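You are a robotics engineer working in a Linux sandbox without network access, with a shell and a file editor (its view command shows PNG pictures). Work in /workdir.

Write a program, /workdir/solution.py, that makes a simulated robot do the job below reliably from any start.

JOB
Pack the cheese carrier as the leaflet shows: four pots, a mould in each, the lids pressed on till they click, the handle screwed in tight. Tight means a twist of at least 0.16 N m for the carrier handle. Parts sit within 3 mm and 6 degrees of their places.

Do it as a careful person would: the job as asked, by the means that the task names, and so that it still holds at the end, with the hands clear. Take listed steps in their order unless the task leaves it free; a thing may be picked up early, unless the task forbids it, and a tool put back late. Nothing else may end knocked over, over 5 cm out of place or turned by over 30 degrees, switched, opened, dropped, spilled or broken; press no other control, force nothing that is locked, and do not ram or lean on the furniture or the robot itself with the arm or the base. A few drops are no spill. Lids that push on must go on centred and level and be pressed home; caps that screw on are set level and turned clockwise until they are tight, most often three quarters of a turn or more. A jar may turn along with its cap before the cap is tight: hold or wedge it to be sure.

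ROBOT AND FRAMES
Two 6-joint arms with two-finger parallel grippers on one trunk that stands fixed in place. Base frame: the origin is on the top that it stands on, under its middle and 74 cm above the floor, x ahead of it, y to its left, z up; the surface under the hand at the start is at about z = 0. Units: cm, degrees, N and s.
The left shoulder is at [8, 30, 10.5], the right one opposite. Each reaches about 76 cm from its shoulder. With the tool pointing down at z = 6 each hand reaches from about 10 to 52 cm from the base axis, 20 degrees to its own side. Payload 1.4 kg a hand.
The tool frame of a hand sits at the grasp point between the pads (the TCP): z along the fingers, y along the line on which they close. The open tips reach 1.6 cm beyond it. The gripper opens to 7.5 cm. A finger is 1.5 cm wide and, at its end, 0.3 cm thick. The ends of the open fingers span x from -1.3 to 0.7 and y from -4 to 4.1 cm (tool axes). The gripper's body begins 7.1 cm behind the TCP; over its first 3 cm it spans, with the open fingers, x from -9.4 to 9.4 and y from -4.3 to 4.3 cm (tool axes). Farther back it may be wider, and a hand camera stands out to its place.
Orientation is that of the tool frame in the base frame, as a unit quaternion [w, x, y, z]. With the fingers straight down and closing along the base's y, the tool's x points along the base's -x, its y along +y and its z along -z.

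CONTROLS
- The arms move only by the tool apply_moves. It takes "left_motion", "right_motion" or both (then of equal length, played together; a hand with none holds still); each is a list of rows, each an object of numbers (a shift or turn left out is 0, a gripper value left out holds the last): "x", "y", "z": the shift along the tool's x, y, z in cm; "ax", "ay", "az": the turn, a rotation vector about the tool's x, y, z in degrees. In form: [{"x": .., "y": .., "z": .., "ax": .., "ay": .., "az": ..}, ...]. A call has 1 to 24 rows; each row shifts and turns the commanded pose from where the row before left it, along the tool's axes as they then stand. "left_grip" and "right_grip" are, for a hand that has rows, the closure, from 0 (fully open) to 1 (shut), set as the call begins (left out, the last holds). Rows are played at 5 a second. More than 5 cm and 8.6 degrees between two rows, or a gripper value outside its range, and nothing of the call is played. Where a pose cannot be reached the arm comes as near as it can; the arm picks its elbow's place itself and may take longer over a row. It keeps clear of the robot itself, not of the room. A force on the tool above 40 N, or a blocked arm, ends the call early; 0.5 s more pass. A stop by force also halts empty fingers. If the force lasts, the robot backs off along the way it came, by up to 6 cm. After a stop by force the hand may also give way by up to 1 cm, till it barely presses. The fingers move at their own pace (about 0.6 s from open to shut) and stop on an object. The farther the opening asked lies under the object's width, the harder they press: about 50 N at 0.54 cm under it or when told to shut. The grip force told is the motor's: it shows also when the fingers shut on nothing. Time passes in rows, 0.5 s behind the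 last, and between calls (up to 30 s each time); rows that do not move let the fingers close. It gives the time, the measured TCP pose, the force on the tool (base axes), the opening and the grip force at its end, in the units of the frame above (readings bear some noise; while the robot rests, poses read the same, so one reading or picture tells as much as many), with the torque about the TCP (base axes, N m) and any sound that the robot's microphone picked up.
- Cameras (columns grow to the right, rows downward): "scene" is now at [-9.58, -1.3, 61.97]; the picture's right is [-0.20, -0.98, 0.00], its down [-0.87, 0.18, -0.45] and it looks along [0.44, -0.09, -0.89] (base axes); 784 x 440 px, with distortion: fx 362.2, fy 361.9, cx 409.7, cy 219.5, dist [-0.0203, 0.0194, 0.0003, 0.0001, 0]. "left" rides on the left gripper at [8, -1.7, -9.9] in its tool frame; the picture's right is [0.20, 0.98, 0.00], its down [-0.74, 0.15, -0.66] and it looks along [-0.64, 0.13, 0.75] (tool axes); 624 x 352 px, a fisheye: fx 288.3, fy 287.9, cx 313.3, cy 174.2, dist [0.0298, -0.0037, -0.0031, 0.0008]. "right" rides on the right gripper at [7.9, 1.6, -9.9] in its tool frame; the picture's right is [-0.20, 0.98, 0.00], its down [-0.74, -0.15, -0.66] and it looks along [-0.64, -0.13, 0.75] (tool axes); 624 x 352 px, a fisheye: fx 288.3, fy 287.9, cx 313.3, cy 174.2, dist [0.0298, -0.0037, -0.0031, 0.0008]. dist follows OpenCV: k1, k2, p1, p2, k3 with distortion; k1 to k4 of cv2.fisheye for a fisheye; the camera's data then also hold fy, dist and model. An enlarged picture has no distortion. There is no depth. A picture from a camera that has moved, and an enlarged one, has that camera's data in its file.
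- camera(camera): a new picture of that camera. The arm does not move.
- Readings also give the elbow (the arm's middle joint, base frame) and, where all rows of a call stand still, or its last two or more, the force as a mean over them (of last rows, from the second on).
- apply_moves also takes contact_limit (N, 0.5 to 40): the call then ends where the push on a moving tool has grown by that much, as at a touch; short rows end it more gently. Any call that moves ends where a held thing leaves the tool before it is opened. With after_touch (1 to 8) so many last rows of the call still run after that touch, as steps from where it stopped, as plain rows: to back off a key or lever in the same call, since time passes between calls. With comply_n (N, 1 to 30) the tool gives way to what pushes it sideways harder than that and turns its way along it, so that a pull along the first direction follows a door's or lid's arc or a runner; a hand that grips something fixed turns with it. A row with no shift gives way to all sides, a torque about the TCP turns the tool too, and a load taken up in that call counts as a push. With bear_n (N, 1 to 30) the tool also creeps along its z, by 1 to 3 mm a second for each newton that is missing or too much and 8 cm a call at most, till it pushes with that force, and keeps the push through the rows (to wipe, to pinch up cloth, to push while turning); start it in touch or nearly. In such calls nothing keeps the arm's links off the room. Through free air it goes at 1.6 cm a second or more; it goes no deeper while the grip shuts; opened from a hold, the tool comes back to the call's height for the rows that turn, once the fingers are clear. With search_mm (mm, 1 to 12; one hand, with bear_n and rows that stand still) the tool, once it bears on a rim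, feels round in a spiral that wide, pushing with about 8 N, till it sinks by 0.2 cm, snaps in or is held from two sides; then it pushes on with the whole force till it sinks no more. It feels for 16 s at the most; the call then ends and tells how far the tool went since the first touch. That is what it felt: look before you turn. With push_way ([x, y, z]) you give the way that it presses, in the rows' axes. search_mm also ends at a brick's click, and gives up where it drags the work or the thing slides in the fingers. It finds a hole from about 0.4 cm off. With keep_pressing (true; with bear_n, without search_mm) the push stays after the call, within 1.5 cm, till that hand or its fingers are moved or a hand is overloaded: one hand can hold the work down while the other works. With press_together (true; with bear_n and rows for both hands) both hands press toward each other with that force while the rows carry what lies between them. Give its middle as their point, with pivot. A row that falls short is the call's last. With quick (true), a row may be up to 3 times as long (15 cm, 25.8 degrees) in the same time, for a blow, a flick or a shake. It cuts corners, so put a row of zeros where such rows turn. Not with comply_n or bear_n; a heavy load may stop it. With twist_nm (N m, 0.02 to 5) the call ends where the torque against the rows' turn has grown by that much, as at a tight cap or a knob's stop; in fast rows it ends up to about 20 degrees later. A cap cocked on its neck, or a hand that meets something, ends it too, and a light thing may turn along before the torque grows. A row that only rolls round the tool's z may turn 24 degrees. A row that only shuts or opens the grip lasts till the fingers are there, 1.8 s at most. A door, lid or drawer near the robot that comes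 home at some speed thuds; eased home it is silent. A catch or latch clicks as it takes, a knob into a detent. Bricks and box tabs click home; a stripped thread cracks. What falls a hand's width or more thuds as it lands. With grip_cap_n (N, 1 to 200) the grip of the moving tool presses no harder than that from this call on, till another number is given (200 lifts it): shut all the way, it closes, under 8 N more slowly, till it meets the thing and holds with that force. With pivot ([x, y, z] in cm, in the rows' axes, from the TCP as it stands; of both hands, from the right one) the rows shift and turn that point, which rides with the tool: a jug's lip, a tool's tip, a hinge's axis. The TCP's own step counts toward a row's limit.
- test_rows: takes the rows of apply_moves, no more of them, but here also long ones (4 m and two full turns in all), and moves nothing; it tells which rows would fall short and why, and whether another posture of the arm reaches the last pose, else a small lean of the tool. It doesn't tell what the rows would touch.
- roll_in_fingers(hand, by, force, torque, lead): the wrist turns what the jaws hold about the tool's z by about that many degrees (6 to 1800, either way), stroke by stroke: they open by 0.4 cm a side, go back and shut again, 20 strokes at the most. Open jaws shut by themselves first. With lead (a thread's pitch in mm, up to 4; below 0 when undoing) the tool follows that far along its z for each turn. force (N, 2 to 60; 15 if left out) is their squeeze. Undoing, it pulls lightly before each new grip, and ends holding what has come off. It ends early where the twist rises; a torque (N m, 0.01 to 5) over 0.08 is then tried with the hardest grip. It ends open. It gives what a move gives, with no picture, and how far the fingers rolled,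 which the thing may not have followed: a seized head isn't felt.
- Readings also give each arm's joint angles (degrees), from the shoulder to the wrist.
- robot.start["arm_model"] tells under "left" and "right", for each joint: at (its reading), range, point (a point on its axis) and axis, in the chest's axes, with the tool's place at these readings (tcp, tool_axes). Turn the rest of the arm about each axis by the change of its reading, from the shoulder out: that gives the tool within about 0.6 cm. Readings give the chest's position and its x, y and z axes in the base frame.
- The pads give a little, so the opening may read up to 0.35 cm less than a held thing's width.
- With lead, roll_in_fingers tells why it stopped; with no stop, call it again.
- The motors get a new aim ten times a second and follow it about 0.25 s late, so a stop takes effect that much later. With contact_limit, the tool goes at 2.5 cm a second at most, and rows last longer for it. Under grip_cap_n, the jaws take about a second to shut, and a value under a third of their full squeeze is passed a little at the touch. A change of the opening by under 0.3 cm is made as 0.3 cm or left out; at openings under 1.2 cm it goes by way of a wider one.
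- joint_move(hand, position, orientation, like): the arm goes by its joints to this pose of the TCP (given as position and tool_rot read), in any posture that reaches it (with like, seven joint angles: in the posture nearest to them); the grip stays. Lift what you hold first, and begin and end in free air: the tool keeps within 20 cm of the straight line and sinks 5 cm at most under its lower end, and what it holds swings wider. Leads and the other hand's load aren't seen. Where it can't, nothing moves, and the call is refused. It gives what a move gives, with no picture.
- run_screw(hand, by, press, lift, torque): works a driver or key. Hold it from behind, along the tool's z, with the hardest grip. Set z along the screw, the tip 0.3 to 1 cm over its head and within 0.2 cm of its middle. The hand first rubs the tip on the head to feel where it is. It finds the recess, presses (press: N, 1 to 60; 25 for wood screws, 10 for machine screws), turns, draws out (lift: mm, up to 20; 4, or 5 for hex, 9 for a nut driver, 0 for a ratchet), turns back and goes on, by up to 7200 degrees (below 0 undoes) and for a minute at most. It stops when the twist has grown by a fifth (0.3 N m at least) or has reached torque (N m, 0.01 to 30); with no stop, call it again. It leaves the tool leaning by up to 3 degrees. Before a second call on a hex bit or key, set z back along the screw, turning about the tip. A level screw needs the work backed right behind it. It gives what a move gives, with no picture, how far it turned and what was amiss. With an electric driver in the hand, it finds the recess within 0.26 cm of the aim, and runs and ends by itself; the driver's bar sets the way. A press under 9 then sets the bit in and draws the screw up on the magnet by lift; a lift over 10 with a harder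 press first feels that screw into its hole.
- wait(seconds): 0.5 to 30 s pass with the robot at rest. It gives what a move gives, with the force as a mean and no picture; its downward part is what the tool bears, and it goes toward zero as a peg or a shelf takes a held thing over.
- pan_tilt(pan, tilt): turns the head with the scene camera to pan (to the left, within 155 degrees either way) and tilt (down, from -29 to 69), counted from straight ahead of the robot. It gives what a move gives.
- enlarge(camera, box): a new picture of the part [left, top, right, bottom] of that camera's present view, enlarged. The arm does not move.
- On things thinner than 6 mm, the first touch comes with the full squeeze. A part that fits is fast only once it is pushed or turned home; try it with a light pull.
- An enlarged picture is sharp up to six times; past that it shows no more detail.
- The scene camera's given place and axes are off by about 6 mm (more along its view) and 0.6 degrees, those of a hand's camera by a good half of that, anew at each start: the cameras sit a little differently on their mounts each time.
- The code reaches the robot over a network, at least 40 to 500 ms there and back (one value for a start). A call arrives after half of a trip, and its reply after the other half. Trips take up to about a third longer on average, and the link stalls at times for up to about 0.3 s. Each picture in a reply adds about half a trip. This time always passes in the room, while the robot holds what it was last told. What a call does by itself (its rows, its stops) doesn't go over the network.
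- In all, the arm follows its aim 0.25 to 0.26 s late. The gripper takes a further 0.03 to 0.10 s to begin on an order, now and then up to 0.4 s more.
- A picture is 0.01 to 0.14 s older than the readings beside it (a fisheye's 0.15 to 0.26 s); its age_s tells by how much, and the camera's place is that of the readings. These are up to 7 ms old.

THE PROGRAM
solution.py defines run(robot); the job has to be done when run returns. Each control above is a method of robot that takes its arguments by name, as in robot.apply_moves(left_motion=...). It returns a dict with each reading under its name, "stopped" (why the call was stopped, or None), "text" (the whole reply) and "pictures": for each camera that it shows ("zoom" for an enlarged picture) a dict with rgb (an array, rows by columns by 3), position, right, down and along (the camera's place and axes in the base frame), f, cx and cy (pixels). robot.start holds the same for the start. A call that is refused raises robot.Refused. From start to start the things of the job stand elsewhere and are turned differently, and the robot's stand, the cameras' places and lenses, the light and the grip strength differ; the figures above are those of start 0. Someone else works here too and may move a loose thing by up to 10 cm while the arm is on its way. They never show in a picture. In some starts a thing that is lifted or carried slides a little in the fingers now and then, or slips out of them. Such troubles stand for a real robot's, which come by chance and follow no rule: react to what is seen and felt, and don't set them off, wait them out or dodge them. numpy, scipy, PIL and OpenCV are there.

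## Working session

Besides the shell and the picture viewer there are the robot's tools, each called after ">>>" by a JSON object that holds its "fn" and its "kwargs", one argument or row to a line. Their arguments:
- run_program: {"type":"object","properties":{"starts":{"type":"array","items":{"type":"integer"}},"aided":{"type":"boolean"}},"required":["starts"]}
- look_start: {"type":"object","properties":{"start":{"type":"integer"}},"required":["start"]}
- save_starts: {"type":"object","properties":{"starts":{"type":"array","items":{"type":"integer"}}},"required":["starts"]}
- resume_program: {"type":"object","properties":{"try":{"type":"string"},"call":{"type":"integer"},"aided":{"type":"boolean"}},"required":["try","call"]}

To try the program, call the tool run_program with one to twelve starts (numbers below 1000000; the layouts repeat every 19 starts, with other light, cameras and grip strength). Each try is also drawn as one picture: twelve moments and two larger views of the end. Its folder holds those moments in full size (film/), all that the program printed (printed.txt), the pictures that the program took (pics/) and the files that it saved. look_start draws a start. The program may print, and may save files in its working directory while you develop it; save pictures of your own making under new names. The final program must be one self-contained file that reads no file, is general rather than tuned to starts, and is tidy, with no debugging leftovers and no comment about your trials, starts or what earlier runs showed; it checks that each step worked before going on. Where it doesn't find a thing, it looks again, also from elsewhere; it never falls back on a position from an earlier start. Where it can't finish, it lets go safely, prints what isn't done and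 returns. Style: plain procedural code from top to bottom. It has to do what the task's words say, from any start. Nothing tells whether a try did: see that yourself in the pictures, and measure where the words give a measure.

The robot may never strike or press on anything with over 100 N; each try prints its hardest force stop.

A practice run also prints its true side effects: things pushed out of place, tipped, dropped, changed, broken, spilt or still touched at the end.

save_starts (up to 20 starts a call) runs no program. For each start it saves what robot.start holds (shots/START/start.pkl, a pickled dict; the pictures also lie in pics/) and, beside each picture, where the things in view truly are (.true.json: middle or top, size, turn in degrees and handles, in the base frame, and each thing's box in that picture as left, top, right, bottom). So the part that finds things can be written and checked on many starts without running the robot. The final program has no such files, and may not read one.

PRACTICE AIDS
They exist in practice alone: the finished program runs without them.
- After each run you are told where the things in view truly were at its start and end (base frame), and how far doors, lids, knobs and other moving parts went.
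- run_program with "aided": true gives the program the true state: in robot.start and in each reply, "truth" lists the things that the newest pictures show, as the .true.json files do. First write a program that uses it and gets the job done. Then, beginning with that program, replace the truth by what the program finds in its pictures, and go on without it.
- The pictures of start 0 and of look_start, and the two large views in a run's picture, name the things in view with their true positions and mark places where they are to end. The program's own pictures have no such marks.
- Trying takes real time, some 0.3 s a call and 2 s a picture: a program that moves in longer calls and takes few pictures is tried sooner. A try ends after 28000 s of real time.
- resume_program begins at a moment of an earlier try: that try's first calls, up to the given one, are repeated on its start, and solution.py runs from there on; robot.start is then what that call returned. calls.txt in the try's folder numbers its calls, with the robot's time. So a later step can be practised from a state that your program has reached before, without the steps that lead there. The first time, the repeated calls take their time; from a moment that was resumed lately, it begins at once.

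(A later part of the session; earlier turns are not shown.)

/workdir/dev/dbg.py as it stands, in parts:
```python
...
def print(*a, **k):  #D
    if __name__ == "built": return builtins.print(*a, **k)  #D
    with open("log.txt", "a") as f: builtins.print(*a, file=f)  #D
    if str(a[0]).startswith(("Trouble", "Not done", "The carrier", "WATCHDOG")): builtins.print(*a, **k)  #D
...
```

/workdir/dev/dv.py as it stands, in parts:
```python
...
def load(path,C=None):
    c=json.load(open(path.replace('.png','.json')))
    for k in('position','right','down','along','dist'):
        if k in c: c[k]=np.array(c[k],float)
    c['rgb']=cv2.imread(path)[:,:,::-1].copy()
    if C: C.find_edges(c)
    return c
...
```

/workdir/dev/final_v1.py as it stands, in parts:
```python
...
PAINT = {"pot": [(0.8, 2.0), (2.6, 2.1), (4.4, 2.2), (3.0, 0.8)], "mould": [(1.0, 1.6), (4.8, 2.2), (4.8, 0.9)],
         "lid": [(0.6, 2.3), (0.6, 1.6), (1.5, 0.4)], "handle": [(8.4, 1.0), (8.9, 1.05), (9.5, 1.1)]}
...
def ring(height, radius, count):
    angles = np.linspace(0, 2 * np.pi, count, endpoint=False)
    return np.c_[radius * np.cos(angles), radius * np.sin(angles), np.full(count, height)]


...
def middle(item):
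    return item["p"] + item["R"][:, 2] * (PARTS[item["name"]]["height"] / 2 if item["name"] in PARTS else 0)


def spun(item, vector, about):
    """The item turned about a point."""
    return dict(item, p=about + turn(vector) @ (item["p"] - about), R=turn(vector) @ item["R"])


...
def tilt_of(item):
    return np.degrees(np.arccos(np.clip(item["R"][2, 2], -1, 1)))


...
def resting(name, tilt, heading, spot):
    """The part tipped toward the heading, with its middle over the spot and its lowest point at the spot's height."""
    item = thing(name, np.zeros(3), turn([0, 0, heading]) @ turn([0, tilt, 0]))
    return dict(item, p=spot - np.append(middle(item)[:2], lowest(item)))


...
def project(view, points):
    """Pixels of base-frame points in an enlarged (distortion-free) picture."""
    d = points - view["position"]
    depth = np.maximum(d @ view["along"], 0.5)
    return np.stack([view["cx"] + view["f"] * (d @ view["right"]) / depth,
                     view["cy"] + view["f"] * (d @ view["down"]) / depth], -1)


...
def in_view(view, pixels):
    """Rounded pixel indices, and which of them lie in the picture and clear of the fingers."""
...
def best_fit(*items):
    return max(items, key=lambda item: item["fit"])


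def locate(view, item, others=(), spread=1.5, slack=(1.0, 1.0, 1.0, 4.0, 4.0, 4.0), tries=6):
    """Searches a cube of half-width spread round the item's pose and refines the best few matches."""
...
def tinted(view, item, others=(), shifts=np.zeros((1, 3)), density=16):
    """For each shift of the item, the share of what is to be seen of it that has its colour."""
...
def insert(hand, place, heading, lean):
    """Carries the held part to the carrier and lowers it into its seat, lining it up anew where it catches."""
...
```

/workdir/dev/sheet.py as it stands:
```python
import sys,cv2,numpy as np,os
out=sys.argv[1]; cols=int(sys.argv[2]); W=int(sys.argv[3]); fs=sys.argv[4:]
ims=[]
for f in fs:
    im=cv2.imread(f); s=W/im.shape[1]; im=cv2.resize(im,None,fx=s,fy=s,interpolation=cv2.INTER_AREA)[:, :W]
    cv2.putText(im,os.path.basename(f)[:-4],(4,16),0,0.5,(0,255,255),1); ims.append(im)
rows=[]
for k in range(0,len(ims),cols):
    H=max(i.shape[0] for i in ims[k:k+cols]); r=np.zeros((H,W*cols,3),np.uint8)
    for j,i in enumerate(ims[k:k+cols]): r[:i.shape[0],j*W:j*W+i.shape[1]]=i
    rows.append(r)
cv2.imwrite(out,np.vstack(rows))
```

```bash
cd /workdir/runs/023_start417/pics; python /workdir/dev/sheet.py /tmp/s417.png 2 780 340_zoom.png 343_zoom.png 345_zoom.png 351_zoom.png 353_zoom.png 357_zoom.png; cat ../../../dev/dv.py | head -60; cat ../../../dev/dbg.py
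```

```text
import json,sys
import numpy as np, cv2
np.set_printoptions(precision=2,suppress=True,linewidth=200)
def load(path,C=None):
    c=json.load(open(path.replace('.png','.json')))
    for k in('position','right','down','along','dist'):
        if k in c: c[k]=np.array(c[k],float)
    c['rgb']=cv2.imread(path)[:,:,::-1].copy()
    if C: C.find_edges(c)
    return c
def show(C,view,items,scale=2,edges=False,others=()):
    im=view['rgb'].copy()
    if 'clear' in view: im[~view['clear']]=im[~view['clear']]//2+np.array([0,60,0],np.uint8)
    im=cv2.resize(im,None,fx=scale,fy=scale,interpolation=cv2.INTER_CUBIC)
    if edges:
        for u,v in (view['edges']+.5)*scale-.5: im[min(int(round(v)),im.shape[0]-1),min(int(round(u)),im.shape[1]-1)]=(0,255,0)
    cols=[(255,255,0),(255,0,255),(0,255,255),(255,128,0)]
    for i,it in enumerate(items):
        P,_=C.outline(view,it,[o for o in list(items)+list(others) if o is not it])
        for u,v in (C.project(view,P@it['R'].T+it['p'])+.5)*scale-.5:
            if abs(u)<1e4 and abs(v)<1e4: cv2.circle(im,(int(round(u)),int(round(v))),1,cols[i%4],-1)
    return im[:,:,::-1].copy()
def tilt(it): return np.degrees(np.arcsin(it['R'][:2,2]))
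import pickle
def loadv(path,C):
    d=pickle.load(open(path,'rb')); v=d['view']; v['rgb']=cv2.imdecode(d['png'],1)
    v['clear']=np.unpackbits(d['clear'])[:v['rgb'].shape[0]*v['rgb'].shape[1]].reshape(v['rgb'].shape[:2]).astype(bool)
    C.find_edges(v); return v,d['items'],d['others']


import pickle, time, os, signal  #D
np.set_printoptions(precision=2, suppress=True, linewidth=200)  #D
DBG = {"n": 0, "t": time.time(), "log": [], "first": 0}  #D
import builtins  #D
def print(*a, **k):  #D
    if __name__ == "built": return builtins.print(*a, **k)  #D
    with open("log.txt", "a") as f: builtins.print(*a, file=f)  #D
    if str(a[0]).startswith(("Trouble", "Not done", "The carrier", "WATCHDOG")): builtins.print(*a, **k)  #D
def dbg_alarm(*a):  #D
    print("WATCHDOG", flush=True); dbg_flush(); os._exit(3)  #D
signal.signal(signal.SIGALRM, dbg_alarm); signal.alarm(WALL)  #D
def dbg_flush():  #D
    pickle.dump(DBG["log"], open("log.pkl", "wb"))  #D
def dbg(*a):  #D
    print("   ", *[round(x, 2) if isinstance(x, float) else x for x in a])  #D
def dbg_call(name, args, r):  #D
    DBG["n"] += 1  #D
    if time.time() - DBG["t"] > WALL or DBG["n"] - DBG["first"] > 1200: dbg_alarm()  #D
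    known = ("stopped", "text", "clock", "pictures", "truth", "chest position", "chest axes", "head pan, tilt", "taken")  #D
    extra = {k: v for k, v in r.items() if k not in known and not k.startswith(("left_", "right_", "stopped")) and "joints allow" not in k}  #D
    if r.get("truth"): DBG["truth"] = r["truth"] if isinstance(r["truth"], list) else r["truth"].get("things", [])  #D
    if name in ("enlarge", "pan_tilt"):  #D
        return  #D
    DBG["log"].append((DBG["n"], name, args, {k: v for k, v in r.items() if k != "pictures"}))  #D
    hand = args.get("hand") or ("left" if "left_motion" in args else "right")  #D
    opts = {k: (len(v) if k.endswith("motion") else np.round(v, 2) if not isinstance(v, str) else v) for k, v in args.items()}  #D
    print(f"#{DBG['n']} t={r.get('clock')} w={time.time()-DBG['t']:.0f}", name if name != "apply_moves" else "", " ".join(f"{k}={v}" for k, v in opts.items()), "->", r.get(hand + "_position"), "F", r.get(hand + "_contact_force"), "T", r.get(hand + "_torque"), "w", r.get(hand + "_grip_width"), r.get(hand + "_gripper_force"), ("STOP " + str(r["stopped"])) if r["stopped"] else "", extra or "")  #D
def dbg_show(tag, view, items, others=()):  #D
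    im = view["rgb"].copy()  #D
    cols = [(255, 255, 0), (255, 0, 255), (0, 255, 255), (0, 255, 0)]  #D
    for i, it in enumerate(items):  #D
        P, _ = outline(view, it, [o for o in list(items) + list(others) if o is not it])  #D
        u, v, seen = in_view(view, project(view, P @ it["R"].T + it["p"]))  #D
        for a, b in zip(u[seen], v[seen]): im[b:b + 2, a:a + 2] = cols[i % 4]  #D
    cv2.putText(im, " ".join(f"{it.get('fit', 0):.2f}" for it in items), (5, im.shape[0] - 8), 0, 0.6, (0, 255, 0), 2)  #D
    cv2.imwrite(f"v{DBG['n']:03d}_{tag}.jpg", im[:, :, ::-1], [1, 85])  #D
    with open(f"v{DBG['n']:03d}_{tag}.pkl", "wb") as f:  #D
        pickle.dump({"view": {k: view[k] for k in ("position", "right", "down", "along", "f", "cx", "cy")}, "png": cv2.imencode(".png", view["rgb"])[1], "clear": np.packbits(view["clear"]), "items": items, "others": list(others), "truth": DBG["truth"], "placed": list(state["placed"]), "carrier": state["carrier"]}, f)  #D
    print(f"    v{DBG['n']}", tag, "; ".join(f"{it['p']} {it['R'][:, 2]} fit {it.get('fit', 0):.2f}/{it.get('count', 0)}" for it in items[:6]))  #D
def dbg_save(tag):  #D
    keep = {k: v for k, v in state.items() if k not in ("robot", "reading")}  #D
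    keep["head"] = {k: v for k, v in keep["head"].items() if k != "rgb"}  #D
    keep["reading"] = {k: v for k, v in state["reading"].items() if k not in ("pictures", "arm_model")}  #D
    pickle.dump(keep, open(f"state_{DBG['n']}.pkl", "wb")); dbg_flush()  #D
    print("SAVED", tag, DBG["n"], flush=True)  #D
def dbg_load():  #D
    if RESUME is None: return False  #D
    import base64  #D
    state.update(pickle.loads(base64.b64decode(RESUME[1]))); DBG["n"] = DBG["first"] = RESUME[0]  #D
    if not state.get("at work"): state["at work"] = "right" if len(state["placed"]) > 3 else "left"  #D
    for h in SIDE:  #D
        state[h].setdefault("out of reach", [])  #D
        if np.shape(state[h]["skew"]) == (3, 3):  #D
            A = read_axes(h); v = A @ Rotation.from_matrix(state[h]["skew"]).as_rotvec(degrees=True)  #D
            state[h]["skew"] = v @ np.linalg.inv(wrist_axles(h, reading(h, "position"), A)); state["head offset"] = -2.4; state["loose"] = []  #D
    return True  #D
DBG["carries"] = {}; DBG["armed"] = None; DBG["truth"] = []  #D
print("BEGAN", time.strftime("%H:%M:%S"))  #D
def dbg_arm(name):  #D
    k = DBG["carries"][name] = DBG["carries"].get(name, 0) + 1  #D
    if DROPS.get("random") and "done" not in DROPS:  #D
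        g = np.random.default_rng(int(abs(state["head"]["position"][1]) * 1e4) + DROPS["random"])  #D
        DROPS.update({"done": 1, "pot": (int(g.integers(1, 8)),), "mould": (int(g.integers(1, 5)),), "lid": (int(g.integers(1, 5)),), ("handle", "rhandle")[int(g.integers(2))]: (1,)})  #D
        print("DROPS", DROPS)  #D
    if k in DROPS.get(name, ()):  #D
        seed = int(abs(state["head"]["position"][0]) * 1e4) + k + len(name) * 17  #D
        DBG["armed"] = np.random.default_rng(seed).uniform(*DROP_SHARE)  #D
def dbg_drop(hand, rows, jaws):  #D
    if DBG["armed"] is None: return rows  #D
    share, DBG["armed"] = DBG["armed"], None  #D
    n = max(2, int(share * (len(rows) - 2)))  #D
    print("DROP at row", n, "of", len(rows))  #D
    for first in range(0, n, 24): call("apply_moves", **{hand + "_motion": rows[first:min(first + 24, n)]})  #D
    w = float(reading(hand, "grip_width"))  #D
    call("apply_moves", **{hand + "_motion": rows[n:n + 2], hand + "_grip": 1 - min(w + 1.2, OPEN) / OPEN})  #D
    jaws[hand + "_grip"] = 1.0  #D
    return [{"z": 0.0}] * 3  #D
def dbg_true(name, near):  #D
    ts = [t for t in DBG["truth"] if name in t["name"] and (name != "carrier" or "handle" not in t["name"])]  #D
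    return min(ts, key=lambda t: np.linalg.norm(np.array(t["centre"]) - near), default=None)  #D
def dbg_truth(view, held, below, place):  #D
    h = dbg_true(held["name"], middle(held)); c = dbg_true("carrier", below["p"])  #D
    if not h or not c: return  #D
    if below["name"] in PARTS:  #D
        b = dbg_true(below["name"], middle(below))  #D
        if not b: return  #D
        tb = np.array(b["centre"])  #D
    else:  #D
        tb = np.array([*c["centre"][:2], 0]) + turn([0, 0, (c["yaw"] + 45) % 90 - 45]) @ PLACES[place]  #D
    err = (middle(held) - middle(below)) - (np.array(h["centre"]) - tb)  #D
    hand = PARTS[held["name"]]["hand"]; ax = pose(hand)[1]  #D
    print("    AIM", held["name"], place, "lean", round(float(np.degrees(np.arccos(-ax[2, 2])))), "err along/side/up", err @ turn([0, 0, heading_of(ax)]), "true rel", (np.array(h["centre"]) - tb) @ turn([0, 0, heading_of(ax)]), "tilt", h["tilt"], round(tilt_of(held), 1))  #D
```

View /tmp/s417.png

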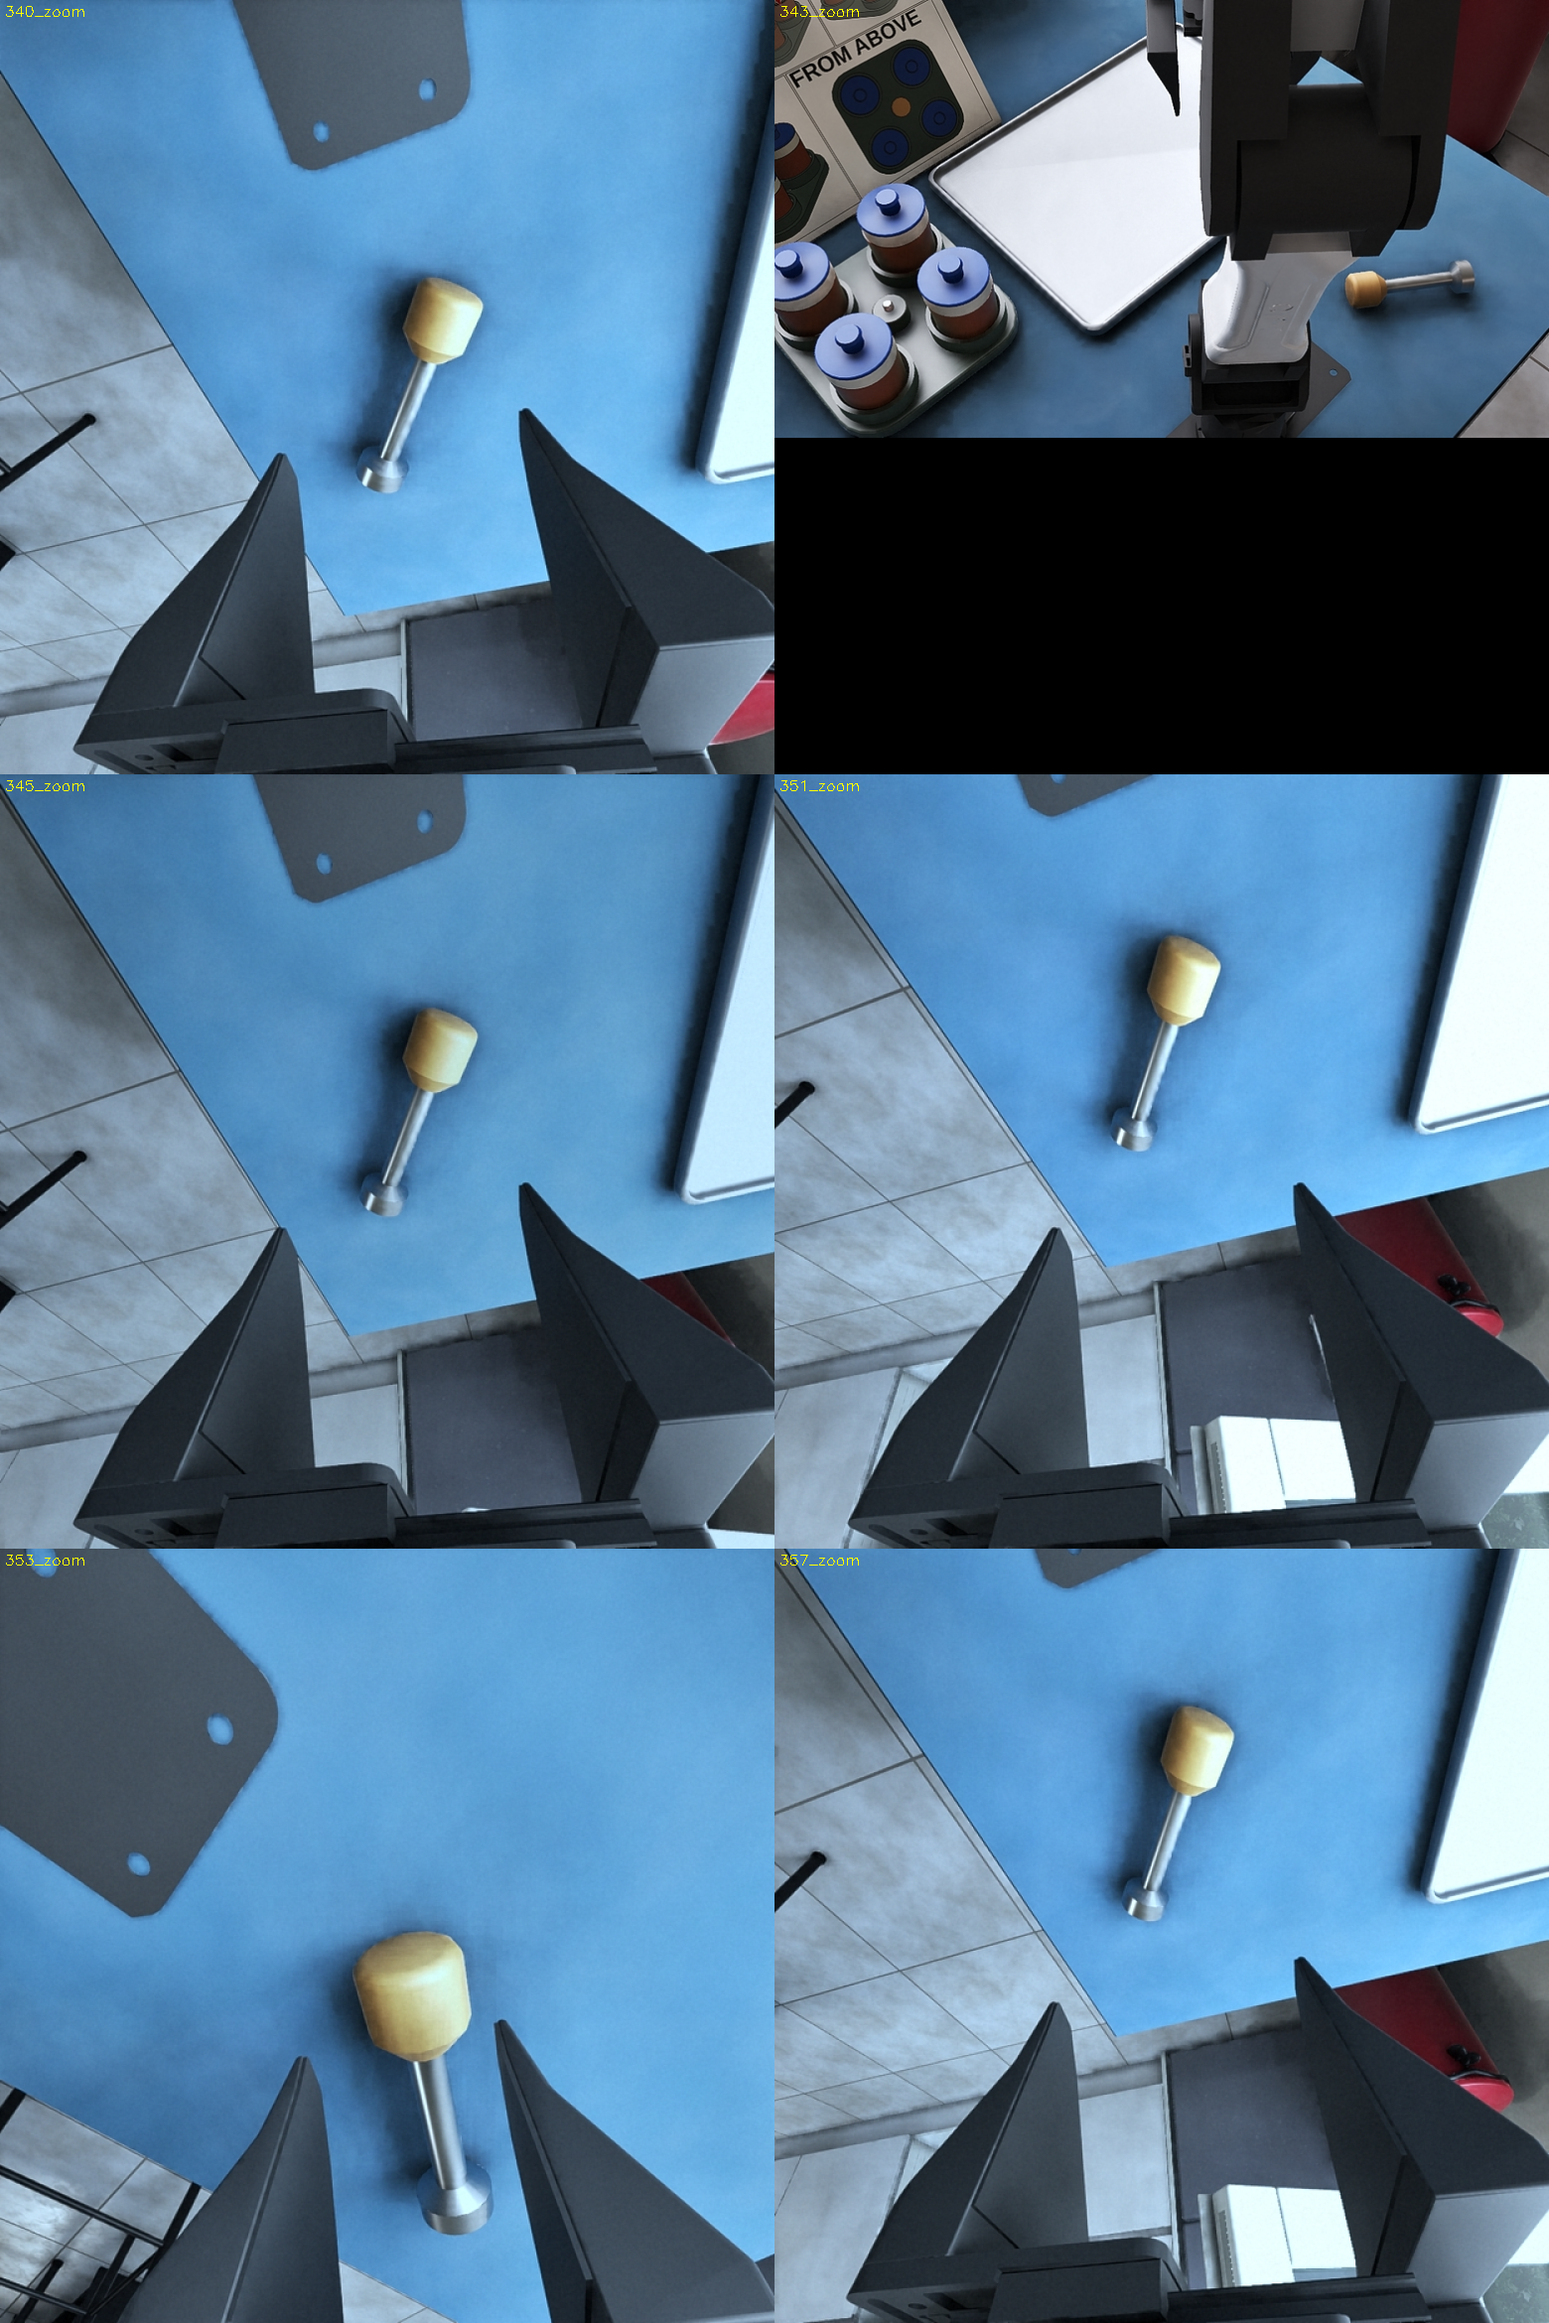

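```bash
cd /workdir/dev; cat > h1.py <<'E'
import sys, numpy as np, cv2, importlib
sys.path.insert(0,'/workdir')
import final_v1 as C, dv
d='../runs/023_start417/pics/'
for n in (340,345,351,353,357,389,343):
    v=dv.load(d+f'{n}_zoom.png',C)
    best=None
    for hd in (55,):
        it=C.resting('handle',90,hd,np.array([4.6,-49.6,0.0]))
        for spin in (0,5,-5):
            f=C.locate(v,C.spun(it,spin*C.UP,C.middle(it)),[],3.0,(1.5,1.5,1.5,12,12,12))
            if best is None or f['fit']>best['fit']: best=f
    f=best
    spots=np.vstack([C.ring(*c,16) for c in C.PAINT['handle']])@f['R'].T+f['p']
    u,w,seen=C.in_view(v,C.project(v,spots))
    px=cv2.GaussianBlur(v['rgb'].astype(np.float32),(0,0),1.5)[w,u]+2
    r,g,b=px.T
    warm=(g-b)/np.maximum(r-b,1e-3)
    print(n,C.middle(f),'fit %.2f/%d'%(f['fit'],f['count']),'tint %.2f'%C.tinted(v,f)[0],'rgb',np.median(px,0),'warm',np.percentile(warm,[10,50,90]),'b/r',np.percentile(b/r,[10,50,90]))
E
python h1.py
```

```text
340 [  5.65 -49.39   2.34] fit 0.69/129 tint 0.33 rgb [211.39 218.88 174.73] warm [    0.61     1.22 11973.35] b/r [0.5  0.83 1.1 ]
345 [  5.7  -49.31   2.32] fit 0.68/140 tint 0.38 rgb [175.   174.43 127.11] warm [    0.6      1.01 14273.62] b/r [0.5  0.72 1.11]
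351 [  5.85 -49.26   2.15] fit 0.69/137 tint 0.38 rgb [214.16 213.11 157.44] warm [   0.6     0.99 7234.29] b/r [0.51 0.73 1.02]
353 [  5.57 -49.65   2.37] fit 0.70/135 tint 0.27 rgb [195.67 198.78 148.03] warm [    0.64     1.07 20629.35] b/r [0.54 0.76 1.03]
357 [  5.82 -49.24   2.18] fit 0.70/139 tint 0.42 rgb [202.12 197.77 140.58] warm [    0.59     0.93 10389.02] b/r [0.51 0.69 1.06]
389 [  5.97 -49.45   2.21] fit 0.71/138 tint 0.50 rgb [172.55 159.84 107.97] warm [0.59 0.81 3.95] b/r [0.51 0.62 0.97]
343 [  4.67 -49.47   1.88] fit 0.74/141 tint 1.00 rgb [132.25  91.9   53.85] warm [0.45 0.49 0.63] b/r [0.38 0.43 0.66]
```

```bash
cd /workdir/dev; cat col.py | head -60; ls ../runs/022_start400 | head -30; ls ../runs/022_start400/*.pkl | wc -l; nproc; ls ../shots | wc -l
```

```text
import glob,pickle,cv2,numpy as np,signal,collections
import built as S
signal.alarm(0)
np.set_printoptions(precision=2,suppress=True,linewidth=200)
def sil(view,item,shape):
    m=np.zeros(shape,np.uint8); a=np.linspace(0,2*np.pi,24,endpoint=False)
    for z0,r0,z1,r1 in S.SHAPES[item['name']]['walls']:
        if item['name']=='handle' and z0<7: continue
        P=np.vstack([np.c_[(r-.15)*np.cos(a),(r-.15)*np.sin(a),0*a+z] for z,r in((z0,r0),(z1,r1))])@item['R'].T+item['p']
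        cv2.fillConvexPoly(m,cv2.convexHull(S.project(view,P).astype(np.int32)),1)
    return m>0
D=collections.defaultdict(list)
for f in sorted(glob.glob('../runs/*/v*.pkl')):
    tag=f.split('_',2)[2][:-4]
    if not tag.startswith(('sight','loose','inspect','held')): continue
    d=pickle.load(open(f,'rb'))
    if 'png' not in d: continue
    v=d['view']; rgb=cv2.imdecode(d['png'],1)
    clear=np.unpackbits(d['clear'])[:rgb.shape[0]*rgb.shape[1]].reshape(rgb.shape[:2]).astype(bool)
    im=cv2.GaussianBlur(rgb.astype(np.float32),(0,0),1.5)+2
    for it in d['items']:
        if 'name' in it and it.get('fit',0)>(0.72 if it['name']=='handle' else 0.8) and it['name'] in S.PARTS and it['p'][0]<44 and (S.tilt_of(it)<10 or it['name']=='handle'):
            m=sil(v,it,clear.shape)&clear
            if m.sum()>100: D[it['name']].append((f,im[m][::7]))
pickle.dump(dict(D),open('/tmp/col.pkl','wb'))
for n,L in D.items():
    print(n,len(L))
    for f,px in L[::max(1,len(L)//22)]:
        r,g,b=px.T; hi=px.max(1); lo=px.min(1)
        q=lambda x:np.percentile(x,[10,50,90])
        print('  ',f[8:],np.median(px,0).round(0),'sat',q(1-lo/hi),'mid',q((g-lo)/(hi-lo+1e-3)),'g',q(g).round(0))
calls.txt
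film
film.png
log.pkl
log.txt
pics
printed.txt
solution.py
state_102.pkl
state_122.pkl
state_141.pkl
state_159.pkl
state_182.pkl
state_206.pkl
state_229.pkl
state_24.pkl
state_252.pkl
state_272.pkl
state_286.pkl
state_295.pkl
state_306.pkl
state_313.pkl
state_414.pkl
state_42.pkl
state_59.pkl
state_79.pkl
v002_carrier.jpg
v002_carrier.pkl
v004_visit.jpg
v004_visit.pkl
112
2
39
```

```bash
cd /workdir/dev; cat > h2.py <<'E'
import glob,pickle,cv2,numpy as np,collections,sys
import final_v1 as S
np.set_printoptions(precision=2,suppress=True,linewidth=200)
D=[]
for f in sorted(glob.glob('../runs/0[12]*/v*.pkl')):
    tag=f.split('/')[-1].split('_',1)[1][:-4]
    if not tag.startswith(('sight','loose','inspect')): continue
    try: d=pickle.load(open(f,'rb'))
    except Exception: continue
    if 'png' not in d: continue
    v=d['view']; rgb=cv2.imdecode(d['png'],1)
    v['clear']=clear=np.unpackbits(d['clear'])[:rgb.shape[0]*rgb.shape[1]].reshape(rgb.shape[:2]).astype(bool)
    im=cv2.GaussianBlur(rgb.astype(np.float32),(0,0),1.5)+2
    cov=cv2.erode((~clear).astype(np.uint8),np.ones((25,25),np.uint8))>0
    grey=np.median(im[cov],0) if cov.sum()>200 else None
    for it in d['items']:
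        if 'name' in it and it.get('fit',0)>(0.62 if it['name']=='handle' else 0.8) and it['name'] in S.PARTS and it['p'][0]<44 and (S.tilt_of(it)<10 or it['name']=='handle'):
            spots=np.vstack([S.ring(*c,16) for c in S.PAINT[it['name']]])@it['R'].T+it['p']
            u,w,seen=S.in_view(v,S.project(v,spots))
            if seen.sum()>20: D.append((f,it['name'],v['position'][2]>45,im[w,u][seen],grey))
pickle.dump(D,open('/tmp/col2.pkl','wb')); print(len(D))
E
time python h2.py; cat > h3.py <<'E'
import pickle,numpy as np,collections
np.set_printoptions(precision=2,suppress=True,linewidth=200)
D=pickle.load(open('/tmp/col2.pkl','rb'))
def old(px):
    r,g,b=px.T
    warm, cool = (g - b) / np.maximum(r - b, 1e-3), (g - r) / np.maximum(b - r, 1e-3)
    return {"pot": (b < 0.75 * r) & (warm > -0.25) & (warm < 0.38),
                     "handle": (b < 0.8 * r) & (warm > 0.34) & (warm < 0.8) & (r > 30),
                     "lid": (r < 0.8 * b) & (cool > -0.1) & (cool < 0.46),
                     "mould": (np.minimum(r, b) > 0.72 * np.maximum(r, b)) & (g > 45)}
for name in ('pot','mould','lid','handle'):
  for head in (False,True):
    by=collections.defaultdict(list)
    for f,n,h,px,grey in D:
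        if n==name and h==head: by[f.split('/')[2]].append((old(px)[name].mean(),np.median(px,0),grey))
    rows=sorted(((np.median([x[0] for x in L]),min(x[0] for x in L),k,np.median([x[1] for x in L],0),np.median([x[2] for x in L if x[2] is not None] or [[0,0,0]],0)) for k,L in by.items()),key=lambda r:r[0])
    print(name,'head' if head else 'hand',len(rows))
    for r in rows[:7]: print('   %.2f %.2f'%r[:2],r[2],r[3].round(),r[4].round())
E
python h3.py
```

```text
3529
pot hand 69
   0.94 0.78 016_start220 [83. 39. 21.] [35. 36. 38.]
   0.94 0.69 018_start249 [52. 25. 14.] [22. 24. 26.]
   0.95 0.81 016_start211 [52. 22. 11.] [22. 23. 26.]
   0.95 0.83 021_start346 [47. 19.  9.] [20. 20. 21.]
   0.95 0.83 022_start403 [58. 21. 10.] [24. 27. 28.]
   0.96 0.75 017_start232 [55. 24. 15.] [24. 23. 23.]
   0.96 0.80 019_start258 [59. 24. 12.] [28. 27. 30.]
pot head 69
   0.73 0.72 018_start249 [65. 37. 30.] [0. 0. 0.]
   0.75 0.73 014_start40 [76. 37. 25.] [0. 0. 0.]
   0.75 0.72 017_start246 [65. 35. 28.] [0. 0. 0.]
   0.75 0.75 021_start346 [64. 35. 27.] [0. 0. 0.]
   0.75 0.73 022_start403 [70. 36. 29.] [0. 0. 0.]
   0.76 0.75 012_start21 [81. 41. 31.] [0. 0. 0.]
   0.76 0.73 017_start232 [67. 33. 23.] [0. 0. 0.]
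mould hand 68
   1.00 1.00 012_start21 [228. 226. 218.] [37. 37. 38.]
   1.00 1.00 012_start32 [221. 211. 203.] [33. 31. 33.]
   1.00 1.00 012_start38 [235. 239. 238.] [31. 33. 36.]
   1.00 1.00 014_start40 [213. 206. 197.] [33. 32. 31.]
   1.00 1.00 014_start52 [243. 245. 244.] [37. 39. 41.]
   1.00 1.00 016_start209 [225. 234. 240.] [31. 33. 37.]
   1.00 1.00 016_start211 [235. 236. 234.] [34. 36. 39.]
mould head 68
   0.98 0.94 020_start304 [201. 192. 172.] [0. 0. 0.]
   1.00 1.00 012_start21 [217. 207. 199.] [0. 0. 0.]
   1.00 1.00 012_start32 [225. 227. 227.] [0. 0. 0.]
   1.00 1.00 012_start38 [218. 214. 211.] [0. 0. 0.]
   1.00 1.00 014_start40 [216. 211. 202.] [0. 0. 0.]
   1.00 1.00 014_start52 [224. 218. 212.] [0. 0. 0.]
   1.00 1.00 016_start209 [227. 226. 225.] [0. 0. 0.]
lid hand 65
   1.00 1.00 012_start32 [106. 134. 190.] [26. 25. 26.]
   1.00 1.00 012_start38 [108. 139. 218.] [23. 25. 27.]
   1.00 1.00 014_start40 [ 77. 105. 167.] [25. 24. 24.]
   1.00 1.00 016_start209 [ 98. 136. 215.] [22. 24. 28.]
   1.00 1.00 016_start211 [ 81. 109. 189.] [20. 22. 24.]
   1.00 1.00 016_start214 [ 94. 121. 194.] [24. 25. 27.]
   1.00 1.00 016_start215 [118. 150. 211.] [26. 27. 29.]
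lid head 68
   0.67 0.48 019_start263 [157. 197. 254.] [0. 0. 0.]
   1.00 1.00 012_start21 [112. 134. 195.] [0. 0. 0.]
   1.00 1.00 012_start32 [113. 148. 223.] [0. 0. 0.]
   1.00 1.00 012_start38 [121. 148. 205.] [0. 0. 0.]
   1.00 1.00 014_start40 [104. 128. 186.] [0. 0. 0.]
   1.00 1.00 014_start52 [119. 147. 201.] [0. 0. 0.]
   1.00 1.00 016_start209 [128. 164. 231.] [0. 0. 0.]
handle hand 65
   0.77 0.67 017_start240 [138. 114.  74.] [31. 37. 41.]
   0.77 0.35 019_start258 [137. 109.  74.] [29. 30. 33.]
   0.79 0.67 017_start244 [127. 100.  70.] [29. 33. 36.]
   0.80 0.67 020_start309 [181. 127.  77.] [51. 49. 50.]
   0.80 0.71 016_start209 [117.  91.  60.] [26. 29. 32.]
   0.81 0.73 012_start38 [120.  88.  56.] [29. 30. 33.]
   0.82 0.62 019_start263 [158. 123.  84.] [43. 45. 49.]
handle head 55
   0.40 0.33 018_start258 [179. 178. 196.] [0. 0. 0.]
   0.71 0.71 020_start302 [165. 136.  89.] [0. 0. 0.]
   0.75 0.75 022_start408 [156. 121.  81.] [0. 0. 0.]
   0.77 0.77 019_start263 [170. 138.  97.] [0. 0. 0.]
   0.81 0.81 021_start342 [145. 114.  84.] [0. 0. 0.]
   0.83 0.83 017_start244 [163. 125.  82.] [0. 0. 0.]
   0.83 0.83 021_start313 [149. 114.  73.] [0. 0. 0.]
real	0m51.248s
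user	0m40.734s
sys	0m4.450s
```

```bash
cd /workdir/dev; cat > h4.py <<'E'
import pickle,numpy as np,collections,cv2,sys
import final_v1 as C, dv
np.set_printoptions(precision=2,suppress=True,linewidth=200)
D=pickle.load(open('/tmp/col2.pkl','rb'))
d='../runs/023_start417/pics/'
if not any('417' in x[0] for x in D):
  for n in (340,345,351,353,357,389):
    v=dv.load(d+f'{n}_zoom.png',C)
    it=C.resting('handle',90,55,np.array([4.6,-49.6,0.0]))
    f=C.best_fit(*[C.locate(v,C.spun(it,s*C.UP,C.middle(it)),[],3.0,(1.5,1.5,1.5,12,12,12)) for s in (0,5,-5)])
    spots=np.vstack([C.ring(*c,16) for c in C.PAINT['handle']])@f['R'].T+f['p']
    u,w,seen=C.in_view(v,C.project(v,spots))
    im=cv2.GaussianBlur(v['rgb'].astype(np.float32),(0,0),1.5)+2
    H,W=im.shape[:2]
    grey=np.median(np.vstack([im[int(.8*H):int(.88*H),int(.26*W):int(.36*W)].reshape(-1,3)]),0)
    print(n,im.shape,grey)
    D.append((d+str(n),'handle',False,im[w,u][seen],grey))
  pickle.dump(D,open('/tmp/col2.pkl','wb'))
by=collections.defaultdict(lambda:collections.defaultdict(list))
for f,n,h,px,grey in D:
    if not h and grey is not None: by[f.split('/')[2]][n].append((np.median(px,0),grey))
for k,L in sorted(by.items(),key=lambda kv:-np.median([x[0][1]/x[0][0] for x in kv[1].get('handle',[(np.ones(3)*[1,0,1],0)])]))[:70:1]:
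    s=k
    for n in ('mould','lid','handle'):
        if n in L:
            c=np.median([x[0] for x in L[n]],0); g=np.median([x[1] for x in L[n]],0)
            s+=f'  {n} {c.round()} r/g {c[0]/c[1]:.2f} b/g {c[2]/c[1]:.2f}'+(f' | fing r/g {g[0]/g[1]:.2f} b/g {g[2]/g[1]:.2f} {g[1]:.0f}' if n=='handle' else '')
    print(s)
E
python h4.py | cut -c1-230 | sed -n '1,22p;66,76p'
```

```text
017_start240  mould [202. 220. 220.] r/g 0.92 b/g 1.00  lid [ 99. 141. 218.] r/g 0.70 b/g 1.55  handle [138. 114.  74.] r/g 1.20 b/g 0.65 | fing r/g 0.85 b/g 1.11 37
017_start220  mould [213. 216. 211.] r/g 0.99 b/g 0.98  lid [110. 139. 207.] r/g 0.79 b/g 1.48  handle [186. 148.  92.] r/g 1.26 b/g 0.62 | fing r/g 0.95 b/g 1.07 40
018_start258  mould [222. 223. 219.] r/g 1.00 b/g 0.99  lid [ 95. 125. 196.] r/g 0.76 b/g 1.56  handle [120.  94.  67.] r/g 1.27 b/g 0.72 | fing r/g 0.97 b/g 1.08 33
019_start258  mould [223. 224. 221.] r/g 1.00 b/g 0.99  lid [ 99. 125. 193.] r/g 0.79 b/g 1.55  handle [137. 109.  74.] r/g 1.26 b/g 0.68 | fing r/g 0.96 b/g 1.10 30
019_start263  mould [232. 237. 236.] r/g 0.98 b/g 0.99  lid [138. 173. 232.] r/g 0.80 b/g 1.34  handle [158. 123.  84.] r/g 1.28 b/g 0.68 | fing r/g 0.94 b/g 1.09 45
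017_start244  mould [209. 223. 228.] r/g 0.94 b/g 1.02  lid [120. 157. 228.] r/g 0.76 b/g 1.45  handle [127. 100.  70.] r/g 1.28 b/g 0.70 | fing r/g 0.89 b/g 1.11 33
021_start315  mould [205. 206. 199.] r/g 1.00 b/g 0.97  lid [ 96. 127. 189.] r/g 0.76 b/g 1.49  handle [173. 141.  92.] r/g 1.22 b/g 0.65 | fing r/g 0.99 b/g 1.00 29
016_start211  mould [235. 236. 234.] r/g 0.99 b/g 0.99  lid [ 81. 109. 189.] r/g 0.74 b/g 1.74  handle [158. 125.  82.] r/g 1.26 b/g 0.66 | fing r/g 0.95 b/g 1.10 39
022_start403  mould [203. 212. 216.] r/g 0.96 b/g 1.02  lid [ 77. 108. 188.] r/g 0.71 b/g 1.73  handle [141. 109.  68.] r/g 1.29 b/g 0.62 | fing r/g 0.93 b/g 1.09 26
020_start300  mould [221. 233. 241.] r/g 0.95 b/g 1.04  lid [104. 143. 216.] r/g 0.72 b/g 1.50  handle [139. 107.  73.] r/g 1.31 b/g 0.68 | fing r/g 0.90 b/g 1.14 34
022_start401  mould [225. 224. 217.] r/g 1.00 b/g 0.97  lid [ 86. 114. 188.] r/g 0.76 b/g 1.65  handle [184. 142.  90.] r/g 1.29 b/g 0.64 | fing r/g 1.00 b/g 1.05 39
019_start271  mould [209. 216. 216.] r/g 0.97 b/g 1.00  lid [ 94. 123. 190.] r/g 0.76 b/g 1.54  handle [111.  84.  56.] r/g 1.32 b/g 0.66 | fing r/g 0.93 b/g 1.08 34
016_start209  mould [225. 234. 240.] r/g 0.96 b/g 1.03  lid [ 98. 136. 215.] r/g 0.72 b/g 1.58  handle [117.  91.  60.] r/g 1.29 b/g 0.66 | fing r/g 0.92 b/g 1.13 29
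022_start411  mould [231. 233. 231.] r/g 0.99 b/g 0.99  lid [101. 133. 197.] r/g 0.76 b/g 1.48  handle [149. 114.  73.] r/g 1.31 b/g 0.64 | fing r/g 1.00 b/g 1.02 30
021_start346  mould [225. 233. 233.] r/g 0.96 b/g 1.00  lid [ 83. 113. 195.] r/g 0.73 b/g 1.73  handle [154. 117.  71.] r/g 1.32 b/g 0.61 | fing r/g 0.94 b/g 1.07 28
021_start317  mould [218. 223. 220.] r/g 0.98 b/g 0.99  lid [106. 138. 199.] r/g 0.77 b/g 1.44  handle [125.  96.  61.] r/g 1.30 b/g 0.63 | fing r/g 0.94 b/g 1.07 29
022_start410  mould [223. 220. 215.] r/g 1.01 b/g 0.98  lid [104. 136. 204.] r/g 0.76 b/g 1.50  handle [169. 130.  81.] r/g 1.30 b/g 0.62 | fing r/g 1.00 b/g 1.04 32
018_start251  mould [226. 226. 225.] r/g 1.00 b/g 0.99  handle [185. 140.  84.] r/g 1.32 b/g 0.60 | fing r/g 0.97 b/g 1.09 35
020_start303  mould [217. 214. 207.] r/g 1.01 b/g 0.97  lid [ 98. 130. 193.] r/g 0.76 b/g 1.49  handle [158. 121.  74.] r/g 1.31 b/g 0.61 | fing r/g 1.00 b/g 1.04 34
019_start251  mould [242. 241. 235.] r/g 1.00 b/g 0.98  lid [132. 160. 223.] r/g 0.83 b/g 1.39  handle [182. 137.  82.] r/g 1.33 b/g 0.60 | fing r/g 0.98 b/g 1.09 34
022_start402  mould [225. 228. 225.] r/g 0.99 b/g 0.99  lid [114. 147. 218.] r/g 0.78 b/g 1.49  handle [168. 126.  80.] r/g 1.33 b/g 0.64 | fing r/g 0.96 b/g 1.06 39
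022_start408  mould [224. 231. 231.] r/g 0.97 b/g 1.00  lid [110. 143. 212.] r/g 0.77 b/g 1.48  handle [145. 108.  70.] r/g 1.34 b/g 0.64 | fing r/g 0.93 b/g 1.11 35
012_start21  mould [228. 226. 218.] r/g 1.01 b/g 0.96
012_start32  mould [221. 211. 203.] r/g 1.05 b/g 0.96  lid [106. 134. 190.] r/g 0.79 b/g 1.42
014_start52  mould [243. 245. 244.] r/g 0.99 b/g 1.00
016_start220
017_start232  mould [208. 196. 186.] r/g 1.06 b/g 0.94  lid [ 81. 104. 167.] r/g 0.78 b/g 1.61
```

```bash
cd /workdir/dev; sed -i "s/'417' in x\[0\]/'start417' in x[0]/" h4.py; python h4.py | cut -c1-230 | sed -n '1,10p'; cd ../runs/023_start417/pics;  python /workdir/dev/sheet.py /tmp/s417b.png 3 520 000_right.png 000_left.png 000_scene.png 338_zoom.png 389_zoom.png 387_zoom.png
```

```text
340 (624, 624, 3) [50.14 60.91 70.72]
345 (624, 624, 3) [42.88 52.28 60.39]
351 (624, 624, 3) [55.19 66.2  75.46]
353 (624, 624, 3) [57.38 70.78 83.97]
357 (624, 624, 3) [56.62 67.96 77.22]
389 (624, 624, 3) [37.82 39.61 44.79]
023_start417  handle [199. 198. 144.] r/g 1.00 b/g 0.73 | fing r/g 0.83 b/g 1.15 64
017_start240  mould [202. 220. 220.] r/g 0.92 b/g 1.00  lid [ 99. 141. 218.] r/g 0.70 b/g 1.55  handle [138. 114.  74.] r/g 1.20 b/g 0.65 | fing r/g 0.85 b/g 1.11 37
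017_start220  mould [213. 216. 211.] r/g 0.99 b/g 0.98  lid [110. 139. 207.] r/g 0.79 b/g 1.48  handle [186. 148.  92.] r/g 1.26 b/g 0.62 | fing r/g 0.95 b/g 1.07 40
018_start258  mould [222. 223. 219.] r/g 1.00 b/g 0.99  lid [ 95. 125. 196.] r/g 0.76 b/g 1.56  handle [120.  94.  67.] r/g 1.27 b/g 0.72 | fing r/g 0.97 b/g 1.08 33
```

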